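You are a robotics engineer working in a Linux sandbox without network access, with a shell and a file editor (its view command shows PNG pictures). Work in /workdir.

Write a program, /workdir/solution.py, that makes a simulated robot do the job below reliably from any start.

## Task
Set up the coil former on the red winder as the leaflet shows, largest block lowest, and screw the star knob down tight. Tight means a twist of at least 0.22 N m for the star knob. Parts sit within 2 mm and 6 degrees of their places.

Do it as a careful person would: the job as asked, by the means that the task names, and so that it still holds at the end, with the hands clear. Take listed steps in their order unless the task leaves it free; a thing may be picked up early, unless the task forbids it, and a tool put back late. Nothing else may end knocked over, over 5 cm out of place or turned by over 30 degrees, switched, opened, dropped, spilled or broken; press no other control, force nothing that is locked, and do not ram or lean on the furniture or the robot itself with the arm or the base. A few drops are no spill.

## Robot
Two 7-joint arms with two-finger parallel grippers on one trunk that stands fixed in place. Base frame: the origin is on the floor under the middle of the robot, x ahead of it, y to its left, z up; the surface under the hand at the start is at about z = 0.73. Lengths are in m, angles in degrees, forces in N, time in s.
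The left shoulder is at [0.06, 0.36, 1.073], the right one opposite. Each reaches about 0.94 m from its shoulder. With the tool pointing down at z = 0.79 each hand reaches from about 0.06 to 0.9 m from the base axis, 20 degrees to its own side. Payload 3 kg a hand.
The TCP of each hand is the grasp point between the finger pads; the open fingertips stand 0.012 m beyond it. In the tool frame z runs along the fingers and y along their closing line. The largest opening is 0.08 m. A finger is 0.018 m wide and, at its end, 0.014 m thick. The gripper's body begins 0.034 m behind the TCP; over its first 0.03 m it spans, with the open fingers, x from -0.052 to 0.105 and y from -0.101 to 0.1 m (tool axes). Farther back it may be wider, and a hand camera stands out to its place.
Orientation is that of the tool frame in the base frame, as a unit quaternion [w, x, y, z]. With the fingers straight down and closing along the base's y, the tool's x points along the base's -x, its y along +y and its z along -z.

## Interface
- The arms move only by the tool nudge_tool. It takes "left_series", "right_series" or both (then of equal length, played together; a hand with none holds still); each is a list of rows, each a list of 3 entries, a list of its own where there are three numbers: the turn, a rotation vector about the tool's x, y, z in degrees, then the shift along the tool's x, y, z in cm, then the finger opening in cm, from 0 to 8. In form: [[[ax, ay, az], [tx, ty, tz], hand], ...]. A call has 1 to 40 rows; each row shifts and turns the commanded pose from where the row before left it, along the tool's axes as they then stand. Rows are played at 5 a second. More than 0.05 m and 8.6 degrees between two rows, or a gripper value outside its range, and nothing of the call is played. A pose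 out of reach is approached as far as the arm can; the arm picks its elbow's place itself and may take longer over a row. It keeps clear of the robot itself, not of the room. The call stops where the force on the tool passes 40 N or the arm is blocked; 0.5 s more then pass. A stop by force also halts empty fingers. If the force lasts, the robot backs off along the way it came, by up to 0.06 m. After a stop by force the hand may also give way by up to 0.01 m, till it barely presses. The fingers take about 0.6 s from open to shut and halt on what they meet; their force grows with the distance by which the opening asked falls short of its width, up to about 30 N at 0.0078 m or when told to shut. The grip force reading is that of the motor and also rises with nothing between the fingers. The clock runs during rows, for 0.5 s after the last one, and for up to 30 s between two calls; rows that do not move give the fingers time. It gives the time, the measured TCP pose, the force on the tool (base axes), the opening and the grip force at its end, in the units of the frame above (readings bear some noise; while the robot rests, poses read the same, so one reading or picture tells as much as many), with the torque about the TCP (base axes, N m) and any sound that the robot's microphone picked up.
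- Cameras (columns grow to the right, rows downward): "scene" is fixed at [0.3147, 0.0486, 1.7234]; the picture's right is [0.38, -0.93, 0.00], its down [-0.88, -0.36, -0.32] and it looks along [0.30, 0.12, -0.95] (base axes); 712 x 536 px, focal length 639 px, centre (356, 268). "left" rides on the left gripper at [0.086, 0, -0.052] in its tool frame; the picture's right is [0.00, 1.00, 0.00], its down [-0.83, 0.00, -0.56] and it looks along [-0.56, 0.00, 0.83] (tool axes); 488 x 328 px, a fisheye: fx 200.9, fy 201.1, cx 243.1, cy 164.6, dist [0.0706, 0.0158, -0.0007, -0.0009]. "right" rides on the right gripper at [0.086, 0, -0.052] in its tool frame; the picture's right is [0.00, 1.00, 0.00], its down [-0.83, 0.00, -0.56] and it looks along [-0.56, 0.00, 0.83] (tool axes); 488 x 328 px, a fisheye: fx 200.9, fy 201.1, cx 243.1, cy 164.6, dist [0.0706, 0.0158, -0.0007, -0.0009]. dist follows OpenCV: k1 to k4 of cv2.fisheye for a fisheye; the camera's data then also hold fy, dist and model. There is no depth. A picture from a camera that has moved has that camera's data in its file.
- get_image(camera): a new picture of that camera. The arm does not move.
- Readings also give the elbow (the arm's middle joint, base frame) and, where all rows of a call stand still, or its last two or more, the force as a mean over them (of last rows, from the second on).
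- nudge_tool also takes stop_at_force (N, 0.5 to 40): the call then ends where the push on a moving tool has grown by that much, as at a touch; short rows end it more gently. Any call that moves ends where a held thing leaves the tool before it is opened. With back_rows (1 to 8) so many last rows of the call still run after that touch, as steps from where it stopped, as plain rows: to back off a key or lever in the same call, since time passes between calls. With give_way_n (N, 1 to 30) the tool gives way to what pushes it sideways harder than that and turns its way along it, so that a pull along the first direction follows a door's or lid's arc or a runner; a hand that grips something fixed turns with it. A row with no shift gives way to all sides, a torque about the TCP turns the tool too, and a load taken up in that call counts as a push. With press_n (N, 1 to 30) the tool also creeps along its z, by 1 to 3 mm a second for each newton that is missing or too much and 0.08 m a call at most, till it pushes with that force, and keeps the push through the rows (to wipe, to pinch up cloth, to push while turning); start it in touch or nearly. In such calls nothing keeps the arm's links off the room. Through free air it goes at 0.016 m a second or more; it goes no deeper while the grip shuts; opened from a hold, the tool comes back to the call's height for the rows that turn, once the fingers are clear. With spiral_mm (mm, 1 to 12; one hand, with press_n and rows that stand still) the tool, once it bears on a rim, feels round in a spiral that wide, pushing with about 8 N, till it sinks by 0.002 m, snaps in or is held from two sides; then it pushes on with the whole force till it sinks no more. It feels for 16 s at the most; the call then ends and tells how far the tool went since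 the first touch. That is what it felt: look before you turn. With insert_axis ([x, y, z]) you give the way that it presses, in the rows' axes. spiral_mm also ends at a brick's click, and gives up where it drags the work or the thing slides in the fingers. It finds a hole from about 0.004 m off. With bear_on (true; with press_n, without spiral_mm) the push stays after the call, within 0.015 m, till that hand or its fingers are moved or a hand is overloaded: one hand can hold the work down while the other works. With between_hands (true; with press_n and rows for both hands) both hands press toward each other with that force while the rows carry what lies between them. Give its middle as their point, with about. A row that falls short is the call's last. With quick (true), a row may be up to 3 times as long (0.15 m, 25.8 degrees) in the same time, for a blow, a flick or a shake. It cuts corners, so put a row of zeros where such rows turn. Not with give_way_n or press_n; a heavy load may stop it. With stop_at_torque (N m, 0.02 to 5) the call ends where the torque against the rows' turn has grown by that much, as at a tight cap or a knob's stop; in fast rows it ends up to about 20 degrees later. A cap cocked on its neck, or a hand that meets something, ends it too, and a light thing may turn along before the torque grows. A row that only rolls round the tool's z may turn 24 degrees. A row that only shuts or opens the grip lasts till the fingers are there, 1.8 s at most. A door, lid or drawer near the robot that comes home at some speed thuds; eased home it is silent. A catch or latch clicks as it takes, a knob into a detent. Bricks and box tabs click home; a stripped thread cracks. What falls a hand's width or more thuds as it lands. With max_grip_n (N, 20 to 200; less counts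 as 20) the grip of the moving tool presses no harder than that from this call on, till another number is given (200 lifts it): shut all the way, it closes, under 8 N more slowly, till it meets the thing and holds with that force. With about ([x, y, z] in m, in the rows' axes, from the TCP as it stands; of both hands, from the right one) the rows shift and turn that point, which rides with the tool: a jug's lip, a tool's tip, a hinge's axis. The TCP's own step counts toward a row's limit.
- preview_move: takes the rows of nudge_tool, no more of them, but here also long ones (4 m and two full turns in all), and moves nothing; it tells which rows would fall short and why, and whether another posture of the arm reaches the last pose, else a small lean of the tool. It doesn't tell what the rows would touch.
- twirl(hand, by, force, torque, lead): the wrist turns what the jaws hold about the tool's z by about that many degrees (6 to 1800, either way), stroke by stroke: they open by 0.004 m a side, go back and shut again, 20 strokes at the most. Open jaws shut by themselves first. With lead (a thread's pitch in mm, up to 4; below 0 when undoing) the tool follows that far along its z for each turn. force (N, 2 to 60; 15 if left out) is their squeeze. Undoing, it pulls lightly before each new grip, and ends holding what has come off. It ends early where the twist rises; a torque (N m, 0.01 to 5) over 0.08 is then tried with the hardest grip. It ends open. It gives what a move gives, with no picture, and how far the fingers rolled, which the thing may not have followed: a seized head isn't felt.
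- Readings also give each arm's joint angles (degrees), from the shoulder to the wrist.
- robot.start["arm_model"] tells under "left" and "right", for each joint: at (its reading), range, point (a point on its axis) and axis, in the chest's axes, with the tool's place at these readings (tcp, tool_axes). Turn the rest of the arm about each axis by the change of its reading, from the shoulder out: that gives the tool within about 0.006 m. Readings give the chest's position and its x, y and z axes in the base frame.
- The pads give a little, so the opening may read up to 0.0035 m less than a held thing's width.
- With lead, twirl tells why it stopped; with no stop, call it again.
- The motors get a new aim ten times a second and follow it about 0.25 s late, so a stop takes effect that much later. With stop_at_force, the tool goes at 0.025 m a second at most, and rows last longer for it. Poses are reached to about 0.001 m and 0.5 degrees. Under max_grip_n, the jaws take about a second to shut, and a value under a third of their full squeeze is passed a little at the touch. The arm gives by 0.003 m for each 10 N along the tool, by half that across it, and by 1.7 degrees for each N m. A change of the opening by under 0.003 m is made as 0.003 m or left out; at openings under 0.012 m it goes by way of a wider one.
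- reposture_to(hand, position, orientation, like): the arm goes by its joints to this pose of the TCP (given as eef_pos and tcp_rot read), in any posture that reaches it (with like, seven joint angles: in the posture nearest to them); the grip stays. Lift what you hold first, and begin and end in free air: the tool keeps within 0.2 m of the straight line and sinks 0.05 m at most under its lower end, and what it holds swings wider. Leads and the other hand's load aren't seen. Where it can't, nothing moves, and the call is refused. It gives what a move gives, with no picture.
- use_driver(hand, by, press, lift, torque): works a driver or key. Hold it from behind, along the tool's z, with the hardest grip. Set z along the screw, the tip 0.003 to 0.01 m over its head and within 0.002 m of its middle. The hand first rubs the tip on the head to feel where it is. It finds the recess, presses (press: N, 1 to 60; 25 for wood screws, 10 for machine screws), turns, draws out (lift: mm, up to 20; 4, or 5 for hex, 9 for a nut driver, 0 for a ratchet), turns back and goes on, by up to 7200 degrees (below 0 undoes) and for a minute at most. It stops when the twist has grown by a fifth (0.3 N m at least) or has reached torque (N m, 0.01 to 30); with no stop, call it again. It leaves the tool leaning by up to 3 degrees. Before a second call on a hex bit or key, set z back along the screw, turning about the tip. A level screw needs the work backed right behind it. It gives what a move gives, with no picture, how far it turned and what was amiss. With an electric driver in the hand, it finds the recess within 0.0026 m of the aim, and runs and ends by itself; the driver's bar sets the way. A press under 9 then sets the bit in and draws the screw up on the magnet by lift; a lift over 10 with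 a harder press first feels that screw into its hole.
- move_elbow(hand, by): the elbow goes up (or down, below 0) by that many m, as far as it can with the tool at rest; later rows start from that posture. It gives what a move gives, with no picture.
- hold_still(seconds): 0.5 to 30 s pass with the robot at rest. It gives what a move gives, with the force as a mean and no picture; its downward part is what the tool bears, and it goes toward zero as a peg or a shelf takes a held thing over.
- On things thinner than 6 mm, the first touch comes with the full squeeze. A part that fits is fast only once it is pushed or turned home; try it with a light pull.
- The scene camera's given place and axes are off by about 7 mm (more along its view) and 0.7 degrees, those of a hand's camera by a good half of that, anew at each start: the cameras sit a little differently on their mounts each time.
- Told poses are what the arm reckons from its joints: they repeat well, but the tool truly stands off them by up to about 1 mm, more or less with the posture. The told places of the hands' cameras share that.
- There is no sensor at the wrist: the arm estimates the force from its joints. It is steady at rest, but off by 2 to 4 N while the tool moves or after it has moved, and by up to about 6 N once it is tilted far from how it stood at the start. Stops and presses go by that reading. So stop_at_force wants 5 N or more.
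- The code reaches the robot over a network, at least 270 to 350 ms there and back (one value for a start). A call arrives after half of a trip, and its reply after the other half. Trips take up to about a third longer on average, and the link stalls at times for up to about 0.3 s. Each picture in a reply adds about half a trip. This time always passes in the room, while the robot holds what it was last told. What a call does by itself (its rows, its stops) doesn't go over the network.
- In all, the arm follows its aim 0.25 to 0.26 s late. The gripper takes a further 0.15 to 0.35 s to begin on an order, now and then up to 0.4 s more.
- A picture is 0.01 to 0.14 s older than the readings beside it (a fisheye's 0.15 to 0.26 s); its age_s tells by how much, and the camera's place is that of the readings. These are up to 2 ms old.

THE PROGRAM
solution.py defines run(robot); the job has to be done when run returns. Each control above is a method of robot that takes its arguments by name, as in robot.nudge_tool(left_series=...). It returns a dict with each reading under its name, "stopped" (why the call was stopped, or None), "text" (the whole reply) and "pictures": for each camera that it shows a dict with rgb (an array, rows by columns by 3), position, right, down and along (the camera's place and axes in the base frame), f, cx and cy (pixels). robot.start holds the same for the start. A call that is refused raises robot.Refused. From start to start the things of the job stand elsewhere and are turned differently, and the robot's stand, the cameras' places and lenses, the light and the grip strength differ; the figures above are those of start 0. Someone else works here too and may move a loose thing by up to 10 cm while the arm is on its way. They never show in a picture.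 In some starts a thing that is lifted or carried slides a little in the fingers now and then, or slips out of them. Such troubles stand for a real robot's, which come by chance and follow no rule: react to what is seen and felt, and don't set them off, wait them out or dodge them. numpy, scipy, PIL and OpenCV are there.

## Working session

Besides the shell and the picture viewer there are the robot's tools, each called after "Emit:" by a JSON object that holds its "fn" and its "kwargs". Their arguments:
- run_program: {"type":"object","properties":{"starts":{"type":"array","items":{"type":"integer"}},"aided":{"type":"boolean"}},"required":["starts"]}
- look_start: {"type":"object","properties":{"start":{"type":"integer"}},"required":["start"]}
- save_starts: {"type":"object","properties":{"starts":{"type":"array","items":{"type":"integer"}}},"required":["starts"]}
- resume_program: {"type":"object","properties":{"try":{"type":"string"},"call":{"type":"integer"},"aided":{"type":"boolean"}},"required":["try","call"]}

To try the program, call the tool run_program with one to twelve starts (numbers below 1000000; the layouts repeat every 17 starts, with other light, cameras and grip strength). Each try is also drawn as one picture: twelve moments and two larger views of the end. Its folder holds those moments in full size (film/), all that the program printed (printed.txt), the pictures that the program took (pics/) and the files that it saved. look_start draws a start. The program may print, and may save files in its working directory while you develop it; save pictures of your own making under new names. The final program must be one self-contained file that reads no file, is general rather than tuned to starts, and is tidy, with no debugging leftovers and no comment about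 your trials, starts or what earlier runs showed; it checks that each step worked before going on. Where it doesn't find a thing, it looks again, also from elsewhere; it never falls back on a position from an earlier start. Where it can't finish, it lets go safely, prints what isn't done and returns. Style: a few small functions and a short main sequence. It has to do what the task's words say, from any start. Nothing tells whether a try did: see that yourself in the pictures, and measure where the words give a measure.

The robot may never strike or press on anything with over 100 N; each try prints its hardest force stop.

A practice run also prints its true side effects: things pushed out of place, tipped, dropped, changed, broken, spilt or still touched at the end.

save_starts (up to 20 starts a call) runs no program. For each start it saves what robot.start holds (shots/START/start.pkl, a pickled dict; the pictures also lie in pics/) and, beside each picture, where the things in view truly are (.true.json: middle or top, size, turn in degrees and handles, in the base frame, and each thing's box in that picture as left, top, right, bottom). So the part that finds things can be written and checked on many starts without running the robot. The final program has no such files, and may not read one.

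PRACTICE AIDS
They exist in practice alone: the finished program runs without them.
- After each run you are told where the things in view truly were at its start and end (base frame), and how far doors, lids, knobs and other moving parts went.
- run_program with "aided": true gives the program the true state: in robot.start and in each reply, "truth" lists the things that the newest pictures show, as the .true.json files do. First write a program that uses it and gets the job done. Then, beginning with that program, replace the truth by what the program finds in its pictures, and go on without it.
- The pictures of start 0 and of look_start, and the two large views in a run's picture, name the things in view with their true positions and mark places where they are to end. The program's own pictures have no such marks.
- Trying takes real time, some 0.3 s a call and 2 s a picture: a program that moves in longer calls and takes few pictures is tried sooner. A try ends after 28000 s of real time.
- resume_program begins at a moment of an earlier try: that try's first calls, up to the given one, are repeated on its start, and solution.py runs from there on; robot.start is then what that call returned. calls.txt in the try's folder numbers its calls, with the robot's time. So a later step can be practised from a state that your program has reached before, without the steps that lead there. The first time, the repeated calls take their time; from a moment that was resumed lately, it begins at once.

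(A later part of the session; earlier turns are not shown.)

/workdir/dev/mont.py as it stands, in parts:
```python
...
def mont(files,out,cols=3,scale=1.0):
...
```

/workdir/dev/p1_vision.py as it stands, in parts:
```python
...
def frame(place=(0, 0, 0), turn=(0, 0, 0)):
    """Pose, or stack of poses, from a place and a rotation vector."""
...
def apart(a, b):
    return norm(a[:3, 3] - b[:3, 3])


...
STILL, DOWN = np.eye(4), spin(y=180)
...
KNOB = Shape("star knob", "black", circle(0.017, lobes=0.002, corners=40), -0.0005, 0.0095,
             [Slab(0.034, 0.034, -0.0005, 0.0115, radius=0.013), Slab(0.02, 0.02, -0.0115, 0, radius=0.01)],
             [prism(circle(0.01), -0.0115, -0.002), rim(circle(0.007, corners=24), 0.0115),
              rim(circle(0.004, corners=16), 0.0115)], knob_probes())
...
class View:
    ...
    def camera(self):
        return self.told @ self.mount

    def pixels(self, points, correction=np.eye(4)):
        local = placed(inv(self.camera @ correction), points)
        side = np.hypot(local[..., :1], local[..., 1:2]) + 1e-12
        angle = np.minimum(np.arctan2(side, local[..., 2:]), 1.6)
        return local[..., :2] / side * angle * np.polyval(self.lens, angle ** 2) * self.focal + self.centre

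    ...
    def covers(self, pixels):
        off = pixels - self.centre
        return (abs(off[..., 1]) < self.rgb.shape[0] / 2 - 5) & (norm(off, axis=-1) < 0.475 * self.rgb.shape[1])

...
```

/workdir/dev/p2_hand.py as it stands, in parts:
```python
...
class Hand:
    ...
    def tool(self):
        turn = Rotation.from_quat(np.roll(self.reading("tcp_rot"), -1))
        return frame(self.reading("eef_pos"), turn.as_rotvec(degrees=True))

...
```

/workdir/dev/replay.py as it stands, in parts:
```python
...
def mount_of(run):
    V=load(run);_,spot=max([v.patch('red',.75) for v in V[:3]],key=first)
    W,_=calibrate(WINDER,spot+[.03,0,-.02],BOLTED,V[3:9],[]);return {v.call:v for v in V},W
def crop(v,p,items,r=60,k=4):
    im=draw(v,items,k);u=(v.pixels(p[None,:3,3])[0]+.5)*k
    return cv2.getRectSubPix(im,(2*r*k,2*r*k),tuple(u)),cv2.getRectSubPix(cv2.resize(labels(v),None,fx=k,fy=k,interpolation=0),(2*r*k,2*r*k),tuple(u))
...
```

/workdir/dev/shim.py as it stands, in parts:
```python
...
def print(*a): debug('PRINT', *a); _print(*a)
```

```bash
cd /workdir/dev; cat p2_hand.py p3_bench.py
```

```text
# ------------------------------------------------------------------- hands

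class Hand:
    """One arm with its gripper and camera."""

    def __init__(self, robot, name):
        self.robot, self.name, self.reply = robot, name, robot.start
        self.side = 1 if name == "left" else -1
        self.shoulder = np.add(robot.start["chest position"], [0.06, 0.36 * self.side, 0])
        self.parked = tool_at([0.35, 0.5 * self.side, 1.05])
        self.mount, self.calibrated = np.eye(4), False
        self.opening, self.load = WIDEST, None  # load: the held thing's pose in tool axes

    def reading(self, what):
        return self.reply[f"{self.name}_{what}"]

    @property
    def tool(self):
        turn = Rotation.from_quat(np.roll(self.reading("tcp_rot"), -1))
        return frame(self.reading("eef_pos"), turn.as_rotvec(degrees=True))

    @property
    def holding(self):
        return self.opening == 0 and self.reading("width") > 0.003

    def look(self):
        picture = self.robot.get_image(camera=self.name)["pictures"][self.name]
        return View(picture, self.mount, self.tool, self.reading("width"))

    def easy_yaw(self, pose):
        """The tool's yaw at that place with the wrist in the middle of its range."""
        x, y, _ = pose[:3, 3] - self.shoulder
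        return np.degrees(np.arctan2(y, x)) - 45 * self.side

    def coordinates(self, pose):
        """Place, yaw, pitch and roll as for tool_at, with the yaw in the wrist's range."""
        yaw, pitch, roll = Rotation.from_matrix((pose @ DOWN)[:3, :3]).as_euler("ZYX", degrees=True)
        easy = self.easy_yaw(pose)
        return np.r_[pose[:3, 3], easy + (yaw - easy + 180) % 360 - 180, pitch, -roll]

    def wrist_turn(self, pose):
        return self.coordinates(pose)[3] - self.easy_yaw(pose)

    def reaches(self, pose):
        x, y, z = placed(inv(pose), self.shoulder[None])[0]
        stretch = np.hypot(z + 0.207, np.hypot(x, y) - 0.088)
        return stretch < STRETCH and abs(self.wrist_turn(pose)) < 150

    def play(self, steps, **options):
        """Plays relative poses as rows; returns why the call was stopped, if it was."""
        rows = [[turn_of(step).tolist(), (100 * step[:3, 3]).tolist(), 100 * float(self.opening)] for step in steps]
        self.reply = self.robot.nudge_tool(**{f"{self.name}_series": rows}, **options)
        return self.reply["stopped"]

    def glide(self, goal, pace=1.0, **options):
        """Moves straight toward the goal; returns whether something stopped the move."""
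        a, b = self.coordinates(self.tool), self.coordinates(goal)
        count = int(max(norm((b - a)[:3]) / 0.045, abs(b - a)[3:].sum() / 8.4) / pace) + 1
        path = [tool_at(c[:3], *c[3:]) for c in np.linspace(a, b, count + 1)]
        steps = [inv(before) @ after for before, after in zip(path, path[1:])] + [STILL]
        return any(self.play(steps[i:i + 40], **options) for i in range(0, len(steps), 40))

    def move(self, goal, pace=1.0, within=0.004, **options):
        for _ in range(3):
            if self.glide(goal, pace, **options):
                raise Setback(self.reply["stopped"])
            if apart(self.tool, goal) < within:
                break
        if apart(self.tool, goal) > 0.01:
            raise Setback(f"the {self.name} hand fell short")

    def set_fingers(self, opening):
        self.opening = min(opening, WIDEST)
        self.play([STILL] * 4)


# ------------------------------------------------------------------- bench

class Bench:
    """The two hands, and what is known about the things on the table."""

    def __init__(self, robot):
        self.left, self.right = self.hands = Hand(robot, "left"), Hand(robot, "right")
        self.table, self.places, self.overviews = TABLE_ABOUT, {}, []
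        self.loose = [LEAFLET, *STACK, KNOB]

    def solids(self, without=()):
        return [(shape.slabs, pose) for shape, pose in self.places.items() if shape not in without]

    def sights(self, shape, views, z):
        return [(view, view.evidence(shape.colour, self.solids(self.loose), z)) for view in views]

    def locate(self, shape, guess, spread, views):
        return locate(shape, guess, spread, self.sights(shape, views, guess[2, 3]), self.solids(self.loose), 6)

    def seat(self, shape):
        """Where a thing belongs on the winder."""
        below = STACK[:[*STACK, KNOB].index(shape)]
        return self.places[WINDER] @ shift(z=FACEPLATE + sum(s.top - s.bottom for s in below) - shape.bottom)

    def fix(self, shape, pose):
        self.loose.remove(shape)
        self.places[shape] = pose

    def travel(self, hand, goal):
        """Takes the hand to the goal, or over it, high enough to clear everything."""
        safe, pace = self.table + TRAVEL, 1 if hand.load is None else 0.7
        if hand.tool[2, 3] < safe - 0.005:
            hand.move(at_height(hand.tool, safe), pace / 2)
        hand.move(at_height(goal, max(safe, goal[2, 3])), pace)

    def call_in(self, hand):
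        """Parks the other hand, to give this one room."""
        for other in self.hands:
            if other is not hand and apart(other.tool, other.parked) > 0.02:
                self.travel(other, other.parked)

    def look_at(self, hand, spot, turn=0, pitch=0, height=TRAVEL):
        """A view from over the spot, or from as near to it as the hand can safely get."""
        self.call_in(hand)
        goal = tool_at([*spot[:2], self.table + height], hand.easy_yaw(shift(*spot)) + turn * hand.side, pitch)
        swept = prism(circle(0.12), 0.03, 0.1)[:, :3]
        for _ in range(60):
            if not hand.reaches(goal) or gap(self.solids(), swept + goal[:3, 3]) < 0.02:
                goal[:2, 3] += 0.03 * (hand.shoulder + [0.3, 0, 0] - goal[:3, 3])[:2]
        self.travel(hand, goal)
        return hand.look()

    def review(self, views):
        """Forgets the loose things that the views show to be gone."""
        for shape in [shape for shape in self.loose if shape in self.places]:
            pose = self.places[shape]
            sights = showing(shape, pose, self.sights(shape, views, self.table))
            if sights and apart(sights[0][0].camera, pose) < 0.45 and match(shape, pose[None], sights)[0] < 0.25:
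                del self.places[shape]

    def search(self, views):
        """Looks for the missing things in the views; the best fits get their places first."""
        finds = []
        for shape in [shape for shape in self.loose if shape not in self.places]:
            sights, tried = self.sights(shape, views, self.table), []
            guesses = [guess for sight in sights for guess in candidates(shape, sight, self.table)]
            for _, guess in sorted(guesses, key=first, reverse=True):
                near = showing(shape, guess, sights)
                fresh = all(apart(guess, other) > 0.01 for other in tried)
                if fresh and len(near) > 1 and match(shape, guess[None], near)[0] > 0.15:
                    tried.append(guess)
                    spread = LEANING if shape is LEAFLET else LYING
                    finds.append((*locate(shape, guess, spread, near, self.solids(self.loose)), shape))
        for score, pose, shape in sorted(finds, key=first, reverse=True):
            if score > SURE and shape not in self.places and all(apart(pose, p) > 0.025 for p in self.places.values()):
                self.places[shape] = pose

    def find(self, shape, spot):
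        """Looks round the spot, and then all over the table, until the thing is found."""
        for spot in [spot, self.places[WINDER][:3, 3], *LOOKOUTS]:
            views = []
            for turn in (20, -100, 110):
                if shape not in self.places:
                    views.append(self.look_at(self.left, spot, turn, height=TRAVEL + 0.02))
                    self.review(views[-1:])
                    self.search(views)
        if shape not in self.places:
            raise Unfinished(f"the {shape.name} is nowhere to be seen")

    def look_round(self, hand, spot):
        stations = (-115, 0), (-35, 0), (-35, 25), (50, -15), (50, 25), (120, 0)
        return [self.look_at(hand, spot, turn, pitch) for turn, pitch in stations]

    def survey(self):
        """Finds the winder, calibrates the left camera on it, and finds the loose things."""
        self.overviews = [self.look_at(self.left, spot, 55, 15, 0.27) for spot in LOOKOUTS[:3]]
        patches = [view.patch("red", self.table + 0.02) for view in self.overviews]
        for _, spot in sorted(patches, key=first, reverse=True):
            views = self.look_round(self.left, spot + [0.03, 0, 0])
            pose, support = calibrate(WINDER, spot + [0.03, 0, -0.02], BOLTED, views, [])
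            if support > SURE:
                break
        else:
            raise Unfinished("the red winder is nowhere to be seen")
        handle = np.linspace([0.052, 0.075, 0.03], [0.052, 0.1, 0.03], 9)
        self.places[WINDER] = max(pose, pose @ spin(z=180),
                                  key=lambda p: sum(view.share("black", placed(p, handle)) for view in views))
        self.table, self.left.calibrated = pose[2, 3], True
        self.search(self.overviews + views[::5])
```

```bash
cd /workdir/dev; cat p4_plan.py p5_steps.py
```

```text
# ---------------------------------------------------------------- planning

Grip = namedtuple("Grip", "cost hand tool opening slide")


def grip_styles(shape):
    """Ways to take hold, the plainest first: (cost, offset along the thing, yaw, pitch, roll)."""
    if shape is KNOB:
        holds = [(1 - yaw % 36 / 18, 0, yaw) for yaw in range(0, 360, 18)]  # best with a lobe against a pad
    else:
        skews = [0, 7, -7, 14, -14, 25, -25] + [35, -35, 45, -45] * (shape.width < 0.05)
        offsets = np.linspace(-1, 1, 7) * (shape.length - shape.width) / 2
        holds = [(60 * abs(offset) + (abs(skew) / 14) ** 1.3, offset, skew + half)
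                 for offset, skew, half in product(offsets, skews, (0, 180))] + [(4, 0, 90), (4, 0, 270)]
    return sorted((cost + abs(pitch) / 16 + abs(roll) / 4, offset, yaw, pitch, roll) for cost, offset, yaw in holds
                  for pitch, roll in product(range(-32, 33, 8), range(-12, 13, 4)))


def grip_pose(shape, place, table, offset, yaw, pitch, roll):
    """The tool's pose for a style of grip and the span it has to straddle; None if it wouldn't hold."""
    lean, nod = np.sin(np.radians([abs(roll), abs(pitch)]))
    top, height = place[2, 3] + shape.top, shape.top - shape.bottom
    floor = table + (0.0065 if top - height > table + 0.004 else 0.0008)
    tips = max(top - (0.0125 if shape is KNOB else 0.0085) - shape.width / 2 * lean,
               floor + (shape.width / 2 + 0.02) * lean + 0.009 * nod)
    middle = placed(place, np.array([[offset, 0, 0]]))[0]
    tool = tool_at([*middle[:2], tips], yaw_of(place) + yaw, pitch, roll) @ shift(z=-FINGERTIP)
    x, y, _ = placed(inv(tool) @ place, shape.hull).T
    y = y[abs(x) < 0.012]
    if top - tips - shape.width / 2 * lean > min(0.005, height / 2) and np.ptp(y) < WIDEST - 0.0035:
        return tool @ shift(y=(y.min() + y.max()) / 2), np.ptp(y)


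def slides_out(bench, shape):
    """The shortest level shifts after which a thing can be lifted straight up."""
    hull, others = placed(bench.places[shape], shape.hull), bench.solids([shape])
    roof = hull[hull[:, 2] > hull[:, 2].mean()] + [0, 0, 0.003]
    if gap(others, roof) > 0.002:
        return [np.zeros(3)]
    ways, tight = [], min(gap(others, hull, rising=False), 0.002) - 0.0005
    for direction in np.c_[circle(1, corners=24), np.zeros(24)]:
        for slide in np.outer(np.arange(0.005, 0.1, 0.005), direction):
            if gap(others, hull + slide, rising=False) < tight:
                break
            if gap(others, roof + slide) > 0.005:
                ways.append(slide)
                break
    return sorted(ways, key=norm)


def plan_grip(bench, shape, hands):
    """The plainest grip that one of the hands can reach with room to spare, or None."""
    place, slides, best = bench.places[shape], slides_out(bench, shape), None
    others = [solid for solid in bench.solids([shape]) if gap([solid], place[None, :3, 3]) < 0.2]
    for cost, *style in grip_styles(shape):
        if best and cost > best.cost:
            break
        tool, span = grip_pose(shape, place, bench.table, *style) or (None, 0)
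        able = [hand for hand in hands if span and hand.reaches(tool)]
        for play in (0.02, 0.01, 0.005) if able else ():
            opening = min(round(span + play, 3), WIDEST)
            body = placed(tool, hand_points(opening))
            room = gap(others, body)
            total = (cost + 2 * (able[0] is bench.right) + abs(able[0].wrist_turn(tool)) / 400
                     + 300 * max(0.009 - room, 0) + 0.01 / play - 0.5)
            if room > 0.0015 and not (best and total >= best.cost):
                best = next((Grip(total, able[0], tool, opening, slide) for slide in slides
                             if able[0].reaches(shift(*slide) @ tool)
                             and min(gap(others, body + slide * part) for part in (0.5, 1)) > 0.0015), best)
    return best


def plan_rest(bench, hand, shape):
    """The tool's pose for laying the held thing on bare mat, in easy reach of the left hand."""
    patch, options = np.c_[np.r_[circle(0.04), circle(0.08)], np.zeros(24)], []
    under = np.r_[hand_points(WIDEST), placed(hand.load, shape.hull)]
    level = frame(turn=(0, 0, yaw_of(hand.tool @ hand.load))) @ inv(hand.load)
    for x, y, turn in product(np.arange(0.42, 0.64, 0.03), np.arange(-0.1, 0.4, 0.03), (0, 60, -60, 120, -120)):
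        spot = np.array([x, y, bench.table])
        tool = frame(spot, (0, 0, turn)) @ level
        if hand.reaches(tool) and bench.left.reaches(tool_at(spot - [0, 0, 0.05], -60)):
            bare = max(view.share("mat", spot + patch) for view in bench.overviews)
            room = min(gap(bench.solids([shape]), spot[None]), 0.14)
            options.append((bare + 10 * room - apart(tool, hand.tool) / 4 - abs(turn) / 1000, tool))
    tool = max(options, key=first)[1]
    return shift(z=bench.table + 0.002 - placed(tool, under)[:, 2].min()) @ tool


def plan_threading(bench, shape):
    """The left tool's pose with its load seated, and how far short of that the hand has to stop.

    None if the thing has to be gripped anew first.
    """
    hand, seat = bench.left, bench.seat(shape)
    level = inv(hand.load)
    turns = [-yaw_of(level @ DOWN)] if shape is KNOB else [0, 180]
    tool = min((seat @ spin(z=turn) @ level for turn in turns), key=lambda t: abs(hand.wrist_turn(t)))
    body = placed(tool, hand_points(round(shape.width + 0.012, 3)))
    short = next(z for z in np.arange(0, 0.2, 0.001) if gap(bench.solids([shape]), body + [0, 0, z]) > 0.0025)
    aside, lean = norm((level @ shift(z=0.008))[:2, 3]), tilt_of(level @ DOWN)
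    plain = aside < 0.004 and lean < 4 if shape is KNOB else aside < 0.012 and lean < 28
    return (tool, short) if plain and short < 0.028 and hand.reaches(tool) else None


# ------------------------------------------------------------------- steps

def confirm(bench, shape, views):
    """Refines a thing's place from close views, or forgets it if it isn't there."""
    score, pose = bench.locate(shape, bench.places.pop(shape), LYING, views)
    debug("confirm", shape.name, score, pose)
    if score < SURE - 0.05:
        raise Setback(f"the {shape.name} is no longer where it was")
    bench.places[shape] = pose


def approach(bench, shape, hands):
    """Plans a grip and takes the open hand over it."""
    grip = plan_grip(bench, shape, hands)
    if not grip:
        raise Setback(f"there is no room to grip the {shape.name}")
    debug("grip", grip.hand.name, grip.cost, grip.hand.coordinates(grip.tool), grip.opening, grip.slide)
    if not grip.hand.calibrated:
        spot = bench.places[shape][:3, 3]
        _, support = calibrate(shape, spot, LYING, bench.look_round(grip.hand, spot), bench.solids(bench.loose))
        debug("calibrated", support, _, grip.hand.mount)
        grip.hand.calibrated = support > SURE - 0.05
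        if not grip.hand.calibrated:
            raise Setback(f"the {grip.hand.name} camera doesn't show the {shape.name} clearly")
    bench.call_in(grip.hand)
    grip.hand.opening = grip.opening
    bench.travel(grip.hand, grip.tool)
    return grip


def measure_load(bench, hand, shape):
    """Sees how the thing sits in the fingers, which may have squared it or let it slide."""
    views, across = [hand.look()], hand.load[:3, :2].T
    side = across[abs(across[:, 1]).argmax()]
    squaring = np.degrees(np.arcsin(np.cross(side * np.sign(side[1]), [0, 1, 0]))) * [1, 0, shape is not KNOB]
    squared = frame((0, 0, 0.008), squaring) @ shift(z=-0.008) @ hand.load
    score, pose = max((bench.locate(shape, hand.tool @ load, HELD, views) for load in (hand.load, squared)), key=first)
    debug("load", score, inv(hand.tool @ DOWN) @ pose, "was", DOWN @ hand.load, hand.reading("width"))
    if score < SURE - 0.1 or not hand.holding:
        raise Setback(f"the {shape.name} is not properly in the hand")
    hand.load = inv(hand.tool) @ pose


def pick_up(bench, shape):
    """Grips the thing and lifts it; returns the hand that holds it."""
    hand = approach(bench, shape, bench.hands).hand
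    views = [hand.look()]
    confirm(bench, shape, views)
    bench.review(views)
    grip = approach(bench, shape, [hand])
    hand.move(shift(z=0.03) @ grip.tool, 0.6, within=0.0015)
    bench.review([hand.look()])
    if shape not in bench.places:
        raise Setback(f"the {shape.name} has been moved")
    hand.move(grip.tool, stop_at_force=8)
    hand.set_fingers(0)
    if not hand.holding:
        raise Setback(f"the fingers missed the {shape.name}")
    hand.load = inv(hand.tool) @ bench.places.pop(shape)
    if grip.slide.any():
        hand.move(frame(grip.slide + [0, 0, 0.001]) @ grip.tool, stop_at_force=12)
    hand.move(shift(z=0.04) @ hand.tool, 0.25)
    bench.travel(hand, hand.tool)
    measure_load(bench, hand, shape)
    return hand


def let_go(bench, hand):
    """Opens the fingers a little and draws the hand straight up."""
    hand.set_fingers(hand.reading("width") + 0.02)
    hand.load = None
    bench.travel(hand, hand.tool)


def lay_down(bench, hand, shape):
    """Lays the held thing on a clear part of the mat."""
    tool = plan_rest(bench, hand, shape)
    bench.travel(hand, tool)
    hand.move(shift(z=0.03) @ tool, 0.5)
    hand.glide(tool, stop_at_force=8)
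    bench.places[shape] = frame([*(hand.tool @ hand.load)[:2, 3], bench.table - shape.bottom],
                                (0, 0, yaw_of(hand.tool @ hand.load)))
    let_go(bench, hand)


def thread(bench, shape):
    """Feels the held thing onto the stud and pins; returns whether it went on."""
    hand, seat = bench.left, bench.seat(shape)
    entry = bench.table + STUD_TOP - (seat[2, 3] + shape.bottom)
    for turn in (0, 1.2, -1.2):
        plan = plan_threading(bench, shape)
        if plan:
            bench.travel(hand, plan[0])
            measure_load(bench, hand, shape)
            plan = plan_threading(bench, shape)
        if not plan:
            break
        tool, short = seat @ spin(z=turn) @ inv(seat) @ plan[0], plan[1]
        hand.move(shift(z=max(entry + 0.005, short and short + SPIRAL_TRAVEL)) @ tool, 0.3, within=0.001)
        hand.play([STILL] * 5, press_n=8, spiral_mm=2, insert_axis=(-tool[2, :3]).tolist())
        left_over = (hand.tool @ hand.load - seat)[2, 3]
        debug("threaded", left_over * 1000, "short", short * 1000, "entry", entry * 1000, inv(seat) @ hand.tool @ hand.load, hand.reply.get('the left tool went since the first touch'))
        if entry - left_over > 0.002 + (0 if shape is KNOB else STUD_TOP - PIN_TOP):
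            return True
    return False


def put_on(bench, shape):
    """Brings a thing onto the stud, laying it down in between where the first grip won't do."""
    spot = bench.places[WINDER][:3, 3]
    for _ in range(8):
        try:
            bench.find(shape, spot)
            spot = bench.places[shape][:3, 3]
            if pick_up(bench, shape) is bench.left and thread(bench, shape):
                bench.fix(shape, bench.seat(shape))
                return
        except Setback as setback:
            print(f"Trying again: {setback}.")
            bench.places.pop(shape, None)
        for hand in bench.hands:
            if hand.load is not None:
                with suppress(Setback):
                    if hand.holding:
                        lay_down(bench, hand, shape)
                spot = hand.tool[:3, 3]
                let_go(bench, hand)
    raise Unfinished(f"the {shape.name} could not be put on")


def height_over_seat(bench, shape):
    """Looks how far over its seat a thing on the stud is; None if it isn't there."""
    seat = bench.seat(shape)
    views = [bench.look_at(bench.left, seat[:3, 3], turn, 10) for turn in (-35, 55)]
    bench.loose.append(shape)
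    del bench.places[shape]
    turns = range(0, 72, 6) if shape is KNOB else [0]
    guesses = np.array([seat @ frame((0, 0, z), (0, 0, turn)) for z in np.arange(0, 0.07, 0.001) for turn in turns])
    guess = guesses[match(shape, guesses, bench.sights(shape, views, seat[2, 3])).argmax()]
    score, pose = bench.locate(shape, guess, THREADED, views)
    debug("seat", shape.name, score, inv(seat) @ pose)
    if score < SURE - 0.1:
        return None
    bench.fix(shape, pose)
    return (pose - seat)[2, 3]


def tamp(bench, shape):
    """Presses lightly with the fingertips on both ends of a part that hangs on the pins."""
    hand, seat = bench.left, bench.seat(shape)
    hand.opening = 0.014
    for end in (0.032, -0.032):
        tool = seat @ shift(end, 0, shape.top + FINGERTIP) @ DOWN
        bench.travel(hand, tool)
        hand.glide(tool, 0.05, stop_at_force=6)


def stack(bench, shape):
    """Puts a part on the winder and makes sure that it lies on the one before."""
    for _ in range(4):
        if shape in bench.loose:
            put_on(bench, shape)
            let_go(bench, bench.left)
        else:
            tamp(bench, shape)
        height = height_over_seat(bench, shape)
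        if height is not None and abs(height) < 0.002:
            return
    raise Unfinished(f"the {shape.name} doesn't sit in its place")


def run_down(bench):
    """Spins the knob down its thread until the twist rises."""
    hand = bench.left
    for _ in range(4):
        hand.reply = hand.robot.twirl(hand=hand.name, by=900, force=15, torque=AIM_NM, lead=THREAD_MM)
        debug("twirl", hand.tool, hand.reply.get("fingers rolled"), hand.reply["left_joint angles"][6])
        if hand.reply["stopped"]:
            break
    let_go(bench, hand)


def grip_knob(bench):
    hand = bench.left
    grips = [grip_pose(KNOB, bench.places[KNOB], bench.table, 0, yaw, 0, 0) for yaw in range(18, 360, 36)]
    tool, span = min(grips, key=lambda grip: abs(hand.wrist_turn(grip[0])))
    hand.opening = span + 0.02
    bench.travel(hand, tool)
    hand.move(tool, stop_at_force=8)
    hand.set_fingers(0)


def snug(bench):
    """Turns the gripped knob on in small steps; returns the twist that it took."""
    hand, twists = bench.left, []
    while len(twists) < 3 or (len(twists) < 6 and min(twists[-2:]) < AIM_NM + 0.1):
        hand.play([spin(z=1)] * 3 + [STILL] * 3)
        twists.append(hand.reading("moment")[2])
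        debug("snug", twists[-1], hand.reading("width"), hand.reading("gripper_force"))
    hand.set_fingers(hand.reading("width") + 0.02)
    return sorted(twists)[-2] - max(hand.reading("moment")[2], 0)


def screw_tight(bench):
    """Screws the knob down until it is seen to sit and felt to be tight."""
    twist = 0
    for _ in range(6):
        if KNOB in bench.loose:
            put_on(bench, KNOB)
            run_down(bench)
        height = height_over_seat(bench, KNOB)
        if height is not None and height < 0.002 and twist > TIGHT_NM + 0.08:
            break
        if height is not None:
            grip_knob(bench)
            twist = max(twist, snug(bench))
            debug("twist", twist)
            if twist < TIGHT_NM / 2:
                run_down(bench)
    if height is None or height > 0.002 or twist < TIGHT_NM:
        raise Unfinished("the star knob is not screwed down tight")
    print(f"The star knob is tight at about {twist:.2f} N m.")


def withdraw(bench):
    for hand in bench.hands:
        with suppress(Setback, hand.robot.Refused):
            if hand.opening == 0:
                let_go(bench, hand)
            bench.travel(hand, hand.parked)


def run(robot):
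    bench = Bench(robot)
    try:
        bench.survey()
        for shape in STACK:
            stack(bench, shape)
        screw_tight(bench)
    except (Unfinished, Setback, robot.Refused) as trouble:
        missing = [shape.name for shape in (*STACK, KNOB) if shape in bench.loose]
        print(f"Not done: {trouble}. Not on the winder: {', '.join(missing) or 'nothing'}.")
    withdraw(bench)
```

```bash
cd /workdir; cp solution.py dev/solution_016.py; cat dev/off.py dev/replay.py dev/mkresume.py dev/show.py; ls runs/016_start50; tail -50 runs/016_start50/debug.txt | cut -c1-200
```

```text
import sys,pickle,time,glob,os
sys.path.insert(0,'/workdir/dev')
for f in sorted(glob.glob('/workdir/dev/p[0-9]_*.py')): exec(compile(open(f).read(),f,'exec'))
from truth import start,things,winder
from mont import mont
np.set_printoptions(precision=2,suppress=True,linewidth=170)
def tp(s,h):
    w,x,y,z=s[h+'_tcp_rot'];return frame(s[h+'_eef_pos'],Rotation.from_quat([x,y,z,w]).as_rotvec(degrees=True))
def log(run):
    f=open(glob.glob(f'/workdir/runs/{run}/log2.pkl')[-1],'rb');out=[]
    while True:
        try: out.append(pickle.load(f))
        except EOFError: return out
def load(run,mount=None):
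    mount=np.eye(4) if mount is None else mount
    if os.path.exists(f'/workdir/runs/{run}/log.pkl'):
        return [View(r['pictures']['left'],mount,tp(s,'left'),s['left_width']) for s,r in pickle.load(open(f'/workdir/runs/{run}/log.pkl','rb')) if 'left' in r['pictures']]
    out=[]
    for i,(n,kw,r) in enumerate(log(run)):
        if n=='get_image':
            h=kw['camera']
            if h!='scene': out.append(View(r['pictures'][h],mount if h=='left' else np.eye(4),tp(s,h),s[h+'_width']));out[-1].call=i
        elif isinstance(r,dict): s=r
    return out
def true_scene(s):
    """true poses of layout s"""
    T={}
    for n,kw,r in log(f'01[12]_start{s%17+17}'):
        for t in r.get('truth',[]): T.setdefault((t['name'],t['name'][0]=='d' and t['centre'][0]>winder(s)[0]),t)
    out={WINDER:frame(winder(s),(0,0,-90))}
    for (n,far),t in T.items():
        p=frame(t['centre'],(0,0,t['yaw']))
        if n=='leaflet': out[LEAFLET]=p@spin(x=60)
        else: out[{'la':STACK[0],'di':STACK[3 if far else 1],'me':STACK[2],'sm':STACK[4],'ch':STACK[5],'st':KNOB}[n[:2]]]=p
    return out
COL={'mat':(0,90,0),'pale':(255,255,255),'black':(120,0,120),'red':(0,0,255),'brown':(30,70,140),'wood':(0,220,255)}
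def labels(v):
    im=np.zeros(v.rgb.shape,np.uint8)
    for k,c in COL.items(): im[v.masks[k]]=c
    im[v.masks['pale']&v.masks['black']]=(150,150,150)
    return im
def raw(v): return v.rgb[...,::-1].astype(np.uint8)
def draw(v,items,k=2,solids=()):
    im=cv2.resize(raw(v),None,fx=k,fy=k,interpolation=cv2.INTER_CUBIC)
    for sh,p in items:
        if p is None: continue
        l,f,a,w,vg=find_edges(v,sh,p,solids,.0005)
        for u,g,n,ww in zip(v.pixels(placed(p,l)),f,a,w):
            cv2.circle(im,tuple(((u+.5)*k).astype(int)),1 if k>2 else 0,(0,255,0) if abs((u-g)@n)<1.2 and ww>0 else (255,0,255),-1)
    return im
def sp(p): return 'None' if p is None else f"{(p[:3,3]*1000).round(1)} yaw {yaw_of(p):.1f} tilt {tilt_of(p):.1f}"
from off import *
def mount_of(run):
    V=load(run);_,spot=max([v.patch('red',.75) for v in V[:3]],key=first)
    W,_=calibrate(WINDER,spot+[.03,0,-.02],BOLTED,V[3:9],[]);return {v.call:v for v in V},W
def crop(v,p,items,r=60,k=4):
    im=draw(v,items,k);u=(v.pixels(p[None,:3,3])[0]+.5)*k
    return cv2.getRectSubPix(im,(2*r*k,2*r*k),tuple(u)),cv2.getRectSubPix(cv2.resize(labels(v),None,fx=k,fy=k,interpolation=0),(2*r*k,2*r*k),tuple(u))
class Diverged(BaseException): pass
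class Fake:
    class Refused(Exception): pass
    def __init__(s,run): s.L=log(run);s.start=s.L[0][2];s.n=0
    def __getattr__(s,name):
        def call(**kw):
            s.n+=1
            if s.n>=len(s.L) or s.L[s.n][0]!=name: raise Diverged(s.n)
            return s.L[s.n][2]
        return call
"""mkresume.py run k [code]: dev override that restores the bench with k parts stacked"""
from replay import *
F=Fake(sys.argv[1]);k=int(sys.argv[2]);b=Bench(F);V=load(sys.argv[1],b.left.mount);it=iter(V);b.look_at=lambda *a,**k:next(it);b.survey()
open('resume.py','w').write(f'''

def _restore(self):
    N = {{s.name: s for s in [WINDER, LEAFLET, KNOB, *STACK]}}
    self.left.mount[:] = {b.left.mount.tolist()}; self.left.calibrated = True; self.table = {float(b.table)}
    self.places = {{N[n]: np.array(p) for n, p in { {s.name:p.tolist() for s,p in b.places.items()} }.items()}}
    for s in STACK[:{k}]: self.loose.remove(s); self.places[s] = self.seat(s)
    self.overviews = [self.look_at(self.left, LOOKOUTS[1], 55, 15, 0.27)]
Bench.survey = _restore
_stack = stack
def stack(bench, shape):
    if shape in bench.loose: _stack(bench, shape)
''')
import sys
from off import *
L=log(sys.argv[1])
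for i in range(int(sys.argv[2]),min(int(sys.argv[3])+1,len(L))):
    n,kw,r=L[i];h='right' if 'right_series' in kw else 'left'
    if n=='get_image' or isinstance(r,str): print(i,n,r if isinstance(r,str) else '');continue
    rows=kw.get(h+'_series',[]);t=tp(r,h)
    print(i,n[:5],h[0],len(rows),np.sum([x[1] for x in rows],0) if rows else '',{k:v for k,v in kw.items() if 'series' not in k and k!='insert_axis'} or '',r['time'],sp(t@DOWN),'F',r[h+'_contact_force'],'M',r[h+'_moment'],r[h+'_width'],(r['stopped'] or '')[:int(sys.argv[4]) if len(sys.argv)>4 else 60])
calls.txt
debug.txt
film
film.png
log2.pkl
pics
printed.txt
solution.py
183 confirm star knob 0.943 (705.0 -77.9 740.1 y25.9 t0.1)
183 grip left 0.0375 [0.706 -0.077 0.75 -64.1 -0 0] 0.055 [0 0 0]
192 load 0.287 (-2.5 0.7 -16.7 y92.6 t2.9) was (-0.4 -1.4 -9.6 y90.2 t0.3) 0.0349
192 PRINT Trying again: the star knob is not properly in the hand.
200 grip left 0.0401 [0.629 -0.1 0.75 -100 -0 -0] 0.055 [0 0 0]
202 confirm star knob 0.96 (631.1 -99.6 740.0 y25.9 t0.0)
202 grip left 0.0406 [0.63 -0.099 0.75 -100 -0 -0] 0.055 [0 0 0]
211 load 0.643 (-0.5 -0.1 -9.1 y124.8 t1.9) was (0.1 0.8 -9.5 y126.3 t0.3) 0.0348
213 load 0.501 (-0.2 -0.3 -8.8 y124.8 t1.8) was (-0.5 -0.1 -9.1 y124.8 t1.9) 0.0348
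213 PRINT Trying again: the star knob is not properly in the hand.
221 grip left 0.0279 [0.419 0.11 0.75 -91.1 -0 -0] 0.055 [0 0 0]
223 confirm star knob 0.961 (421.5 109.8 740.0 y35.3 t0.0)
223 grip left 0.0273 [0.42 0.11 0.75 -90.7 -0 -0] 0.055 [0 0 0]
232 load 0.573 (-0.7 0.1 -12.9 y125.7 t1.8) was (-0.4 1.3 -9.9 y125.8 t0.3) 0.0347
232 PRINT Trying again: the star knob is not properly in the hand.
235    t=523.1 nudge_tool: stopped in row 2 (left hand): the force on the tool changed by as much as was asked; the commanded pose now li 
240 grip left 0.0269 [0.419 0.11 0.75 -90.7 -0 -0] 0.055 [0 0 0]
242 confirm star knob 0.947 (418.1 109.3 740.0 y35.3 t0.0)
242 grip left 0.0265 [0.417 0.109 0.75 -90.7 -0 -0] 0.055 [0 0 0]
251 load 0.655 (-1.2 -0.6 -9.5 y125.0 t1.3) was (-0.8 1.7 -10.4 y125.9 t0.4) 0.0348
253 load 0.434 (-4.4 -1.2 -11.4 y132.6 t4.9) was (-1.2 -0.6 -9.5 y125.0 t1.3) 0.0347
253 PRINT Trying again: the star knob is not properly in the hand.
256    t=562.0 nudge_tool: stopped in row 2 (left hand): the force on the tool changed by as much as was asked; the commanded pose now li 
261 grip left 0.0287 [0.42 0.11 0.75 -91.3 -0 -0] 0.055 [0 0 0]
263 confirm star knob 0.964 (420.9 109.2 740.0 y35.6 t0.0)
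263 grip left 0.0262 [0.42 0.109 0.75 -90.4 -0 -0] 0.055 [0 0 0]
272 load 0.709 (-0.8 -0.2 -9.3 y125.1 t0.5) was (-0.4 1.5 -9.7 y126.1 t0.3) 0.0349
274 load 0.55 (-0.8 -0.1 -9.0 y125.1 t0.7) was (-0.8 -0.2 -9.3 y125.1 t0.5) 0.0349
274 PRINT Trying again: the star knob is not properly in the hand.
282 grip left 0.0265 [0.418 0.11 0.75 -90.5 -0 -0] 0.055 [0 0 0]
284 confirm star knob 0.95 (419.4 109.5 740.0 y36.5 t0.0)
284 grip left 0.0239 [0.418 0.109 0.75 -89.5 -0 -0] 0.055 [0 0 0]
293 load 0.635 (-0.8 -0.0 -8.5 y125.4 t1.2) was (-0.0 1.9 -9.5 y126.3 t0.2) 0.0348
295 load 0.514 (-0.9 -0.0 -8.2 y125.2 t1.0) was (-0.8 -0.0 -8.5 y125.4 t1.2) 0.0348
295 PRINT Trying again: the star knob is not properly in the hand.
303 grip left 0.0265 [0.419 0.11 0.75 -90.5 -0 -0] 0.055 [0 0 0]
305 confirm star knob 0.941 (419.8 110.0 740.0 y36.6 t0.0)
305 grip left 0.0239 [0.419 0.11 0.75 -89.4 -0 -0] 0.055 [0 0 0]
314 load 0.643 (0.5 -0.1 -8.0 y125.7 t1.5) was (0.8 0.9 -9.0 y126.1 t0.2) 0.0349
316 load 0.556 (0.8 -0.4 -10.5 y126.1 t2.2) was (0.5 -0.1 -8.0 y125.7 t1.5) 0.0349
316 PRINT Trying again: the star knob is not properly in the hand.
319    t=679.3 nudge_tool: stopped in row 2 (left hand): the force on the tool changed by as much as was asked; the commanded pose now li 
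324 grip left 0.0251 [0.419 0.11 0.75 -89.9 -0 -0] 0.055 [0 0 0]
326 confirm star knob 0.944 (420.4 109.9 740.0 y36.5 t0.0)
326 grip left 0.024 [0.419 0.11 0.75 -89.5 -0 -0] 0.055 [0 0 0]
335 load 0.652 (-0.6 0.1 -8.1 y125.6 t1.2) was (-0.3 1.6 -9.1 y125.9 t0.1) 0.0349
337 load 0.548 (-0.2 -0.6 -8.0 y126.8 t1.2) was (-0.6 0.1 -8.1 y125.6 t1.2) 0.0349
337 PRINT Trying again: the star knob is not properly in the hand.
345 PRINT Not done: the star knob could not be put on. Not on the winder: star knob.
347 PRINT calls 347 real 774 cpu 48
```

View /workdir/runs/016_start39/film.png

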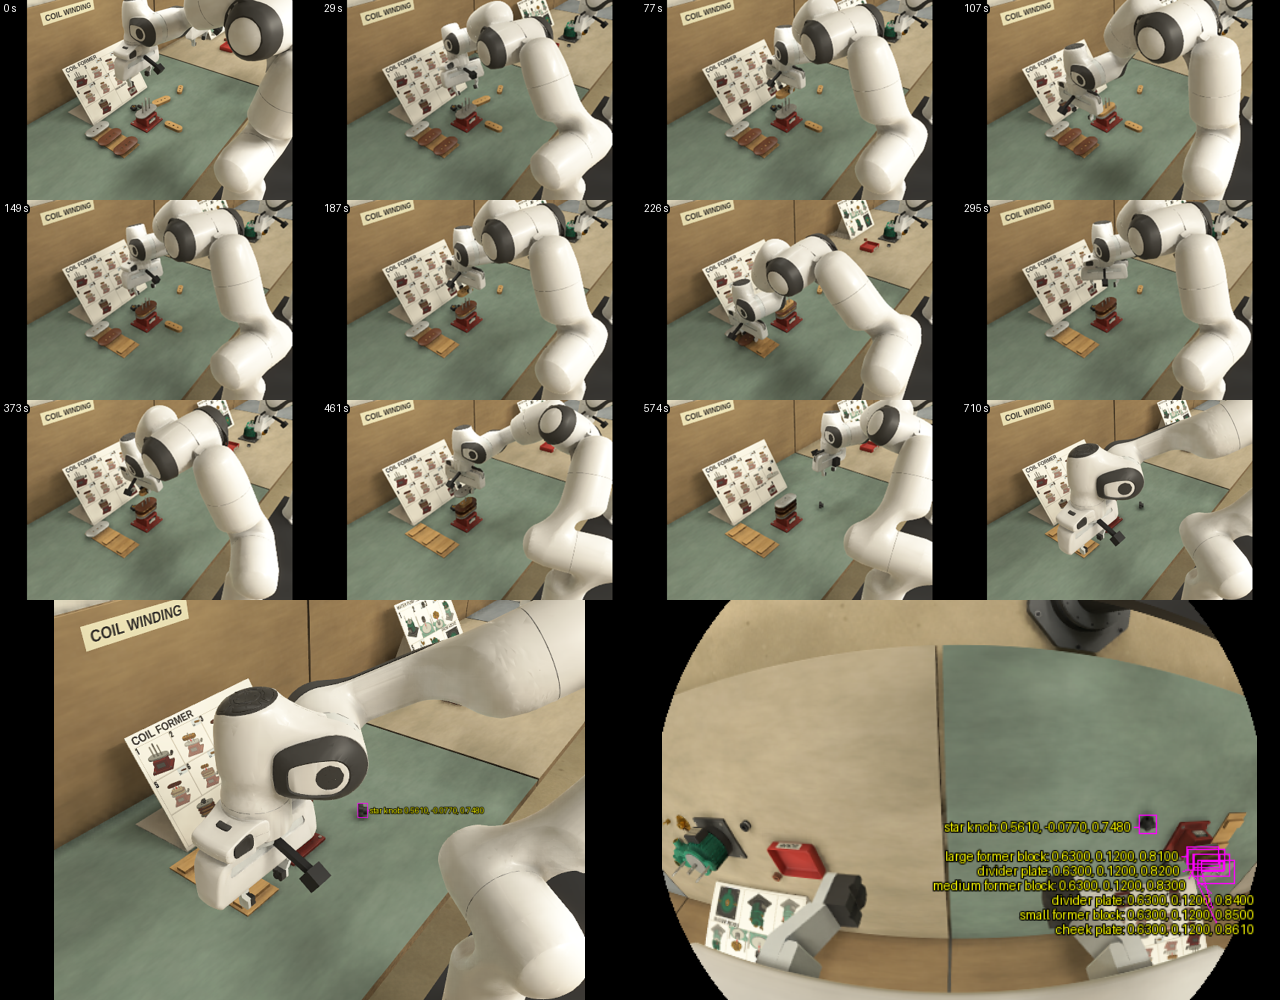

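```bash
cd /workdir/dev; tail -32 ../runs/016_start39/debug.txt | cut -c1-220; cat > t20.py <<'E'
from replay import *
V,W=mount_of('016_start39')
p=frame([.561,-.077,.748])
near=sorted([v for c,v in V.items() if c>215 and v.covers(v.pixels(p[None,:3,3]))[0]],key=lambda v:apart(v.camera,p))[:8]
ims=[crop(v,p,[],30,5)[0] for v in near]
print([(v.call,v.camera[:3,3].round(2)) for v in near])
V,W=mount_of('016_start50')
for c,l in((192,(-.4,-1.4,-9.6,90)),(211,(-.5,-.1,-9.1,124.8)),(213,(-.5,-.1,-9.1,124.8)),(253,(-1.2,-.6,-9.5,125))):
    v=V[c];p=v.tool@DOWN@frame(np.array(l[:3])/1000,(0,0,l[3]))
    ims+=crop(v,p,[(KNOB,p)],50,3)
mont(ims,4,'m1.png') if 0 else None
cv2.imwrite('m1.png',np.vstack([np.hstack(ims[i:i+4]) for i in range(0,16,4)]))
E
python3 t20.py
```

```text
147 load 0.69 (0.1 0.2 -12.3 y0.5 t15.9) was (0.3 -0.7 -12.3 y0.4 t16.3) 0.0275
149 load 0.7 (0.0 0.3 -12.4 y0.8 t16.3) was (0.1 0.2 -12.3 y0.5 t15.9) 0.0275
151    t=391.0 nudge_tool: stopped in row 5 (left hand): it sank and bears again, or is held from two sides; the commanded pose is now th 
151 threaded -0.0206 short 0 entry 34 (-0.8 0.5 -0.0 y-1.2 t0.4) [0.0002, 0.0007, 0.0]
158 seat small block 0.763 (-0.6 0.1 -0.4 y-0.8 t1.0)
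158 grip left 2.19 [0.771 0.326 0.753 -82.6 -16 -0] 0.08 [0 0 0]
160 confirm cheek plate 0.907 (769.0 310.4 746.2 y-89.9 t0.1)
160 grip left 2.19 [0.769 0.326 0.753 -82.9 -16 -0] 0.08 [0 0 0]
169 load 0.61 (12.5 -0.1 -11.9 y-0.6 t20.3) was (12.7 -1.5 -10.0 y-7.5 t16.4) 0.0579
169 PRINT Trying again: the cheek plate is not properly in the hand.
177 grip left 0.12 [0.48 0.381 0.743 -90.1 -0 -0] 0.078 [0 0 0]
179 confirm cheek plate 0.933 (482.0 379.1 732.2 y-83.0 t0.0)
179 grip left 0.101 [0.482 0.379 0.743 -83 -0 -0] 0.078 [0 0 0]
188 load 0.703 (-2.2 -0.3 -10.1 y0.2 t0.8) was (-0.3 0.1 -11.1 y0.2 t0.1) 0.0572
190 load 0.8 (-2.7 -0.0 -10.0 y0.1 t0.5) was (-2.2 -0.3 -10.1 y0.2 t0.8) 0.0572
193 threaded 1.01 short 0 entry 18 (-1.1 0.9 1.0 y-0.4 t0.7) [0.0006, 0.0006, -0.0002]
200 seat cheek plate 0.829 (-0.2 0.4 -0.0 y-0.4 t1.2)
200 grip left 0.744 [0.749 0.086 0.75 30.9 8 0] 0.055 [0.007 0.007 0]
202 confirm star knob 0.882 (747.3 83.3 740.7 y53.8 t0.0)
202 grip left 0.827 [0.748 0.085 0.75 35.8 8 -0] 0.055 [0.007 0.007 0]
212 load 0.758 (0.7 0.7 -9.0 y16.7 t8.1) was (0.1 -1.0 -9.9 y18.1 t8.0) 0.035
220 grip left 0.0382 [0.539 -0.101 0.75 -73.6 -0 -0] 0.055 [0 0 0]
222 confirm star knob 0.938 (539.6 -101.1 740.7 y52.8 t0.0)
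222 grip left 0.0394 [0.539 -0.101 0.75 -73.2 -0 -0] 0.055 [0 0 0]
228    t=548.8 nudge_tool: stopped in row 5 (left hand): the held thing left the tool; the commanded pose is now the measured one 
228 PRINT Trying again: stopped in row 5 (left hand): the held thing left the tool; the commanded pose is now the measured one.
232    t=557.5 nudge_tool: stopped in row 1 (left hand): the force on the tool changed by as much as was asked; the commanded pose now li 
237 grip left 0.0394 [0.54 -0.1 0.75 -73.1 -0 -0] 0.055 [0 0 0]
239 confirm star knob 0.391 (546.4 -89.5 740.6 y55.4 t0.0)
239 PRINT Trying again: the star knob is no longer where it was.
287 PRINT Not done: the star knob is nowhere to be seen. Not on the winder: star knob.
289 PRINT calls 289 real 813 cpu 71
[(225, array([ 0.51, -0.01,  0.84])), (239, array([ 0.51, -0.01,  0.98])), (222, array([ 0.51, -0.01,  0.99])), (267, array([ 0.57, -0.14,  1.01])), (243, array([ 0.63, -0.11,  1.01])), (241, array([ 0.51, -0.01,  1.01])), (271, array([ 0.64, -0.04,  1.  ])), (275, array([ 0.6 , -0.16,  1.  ]))]
```

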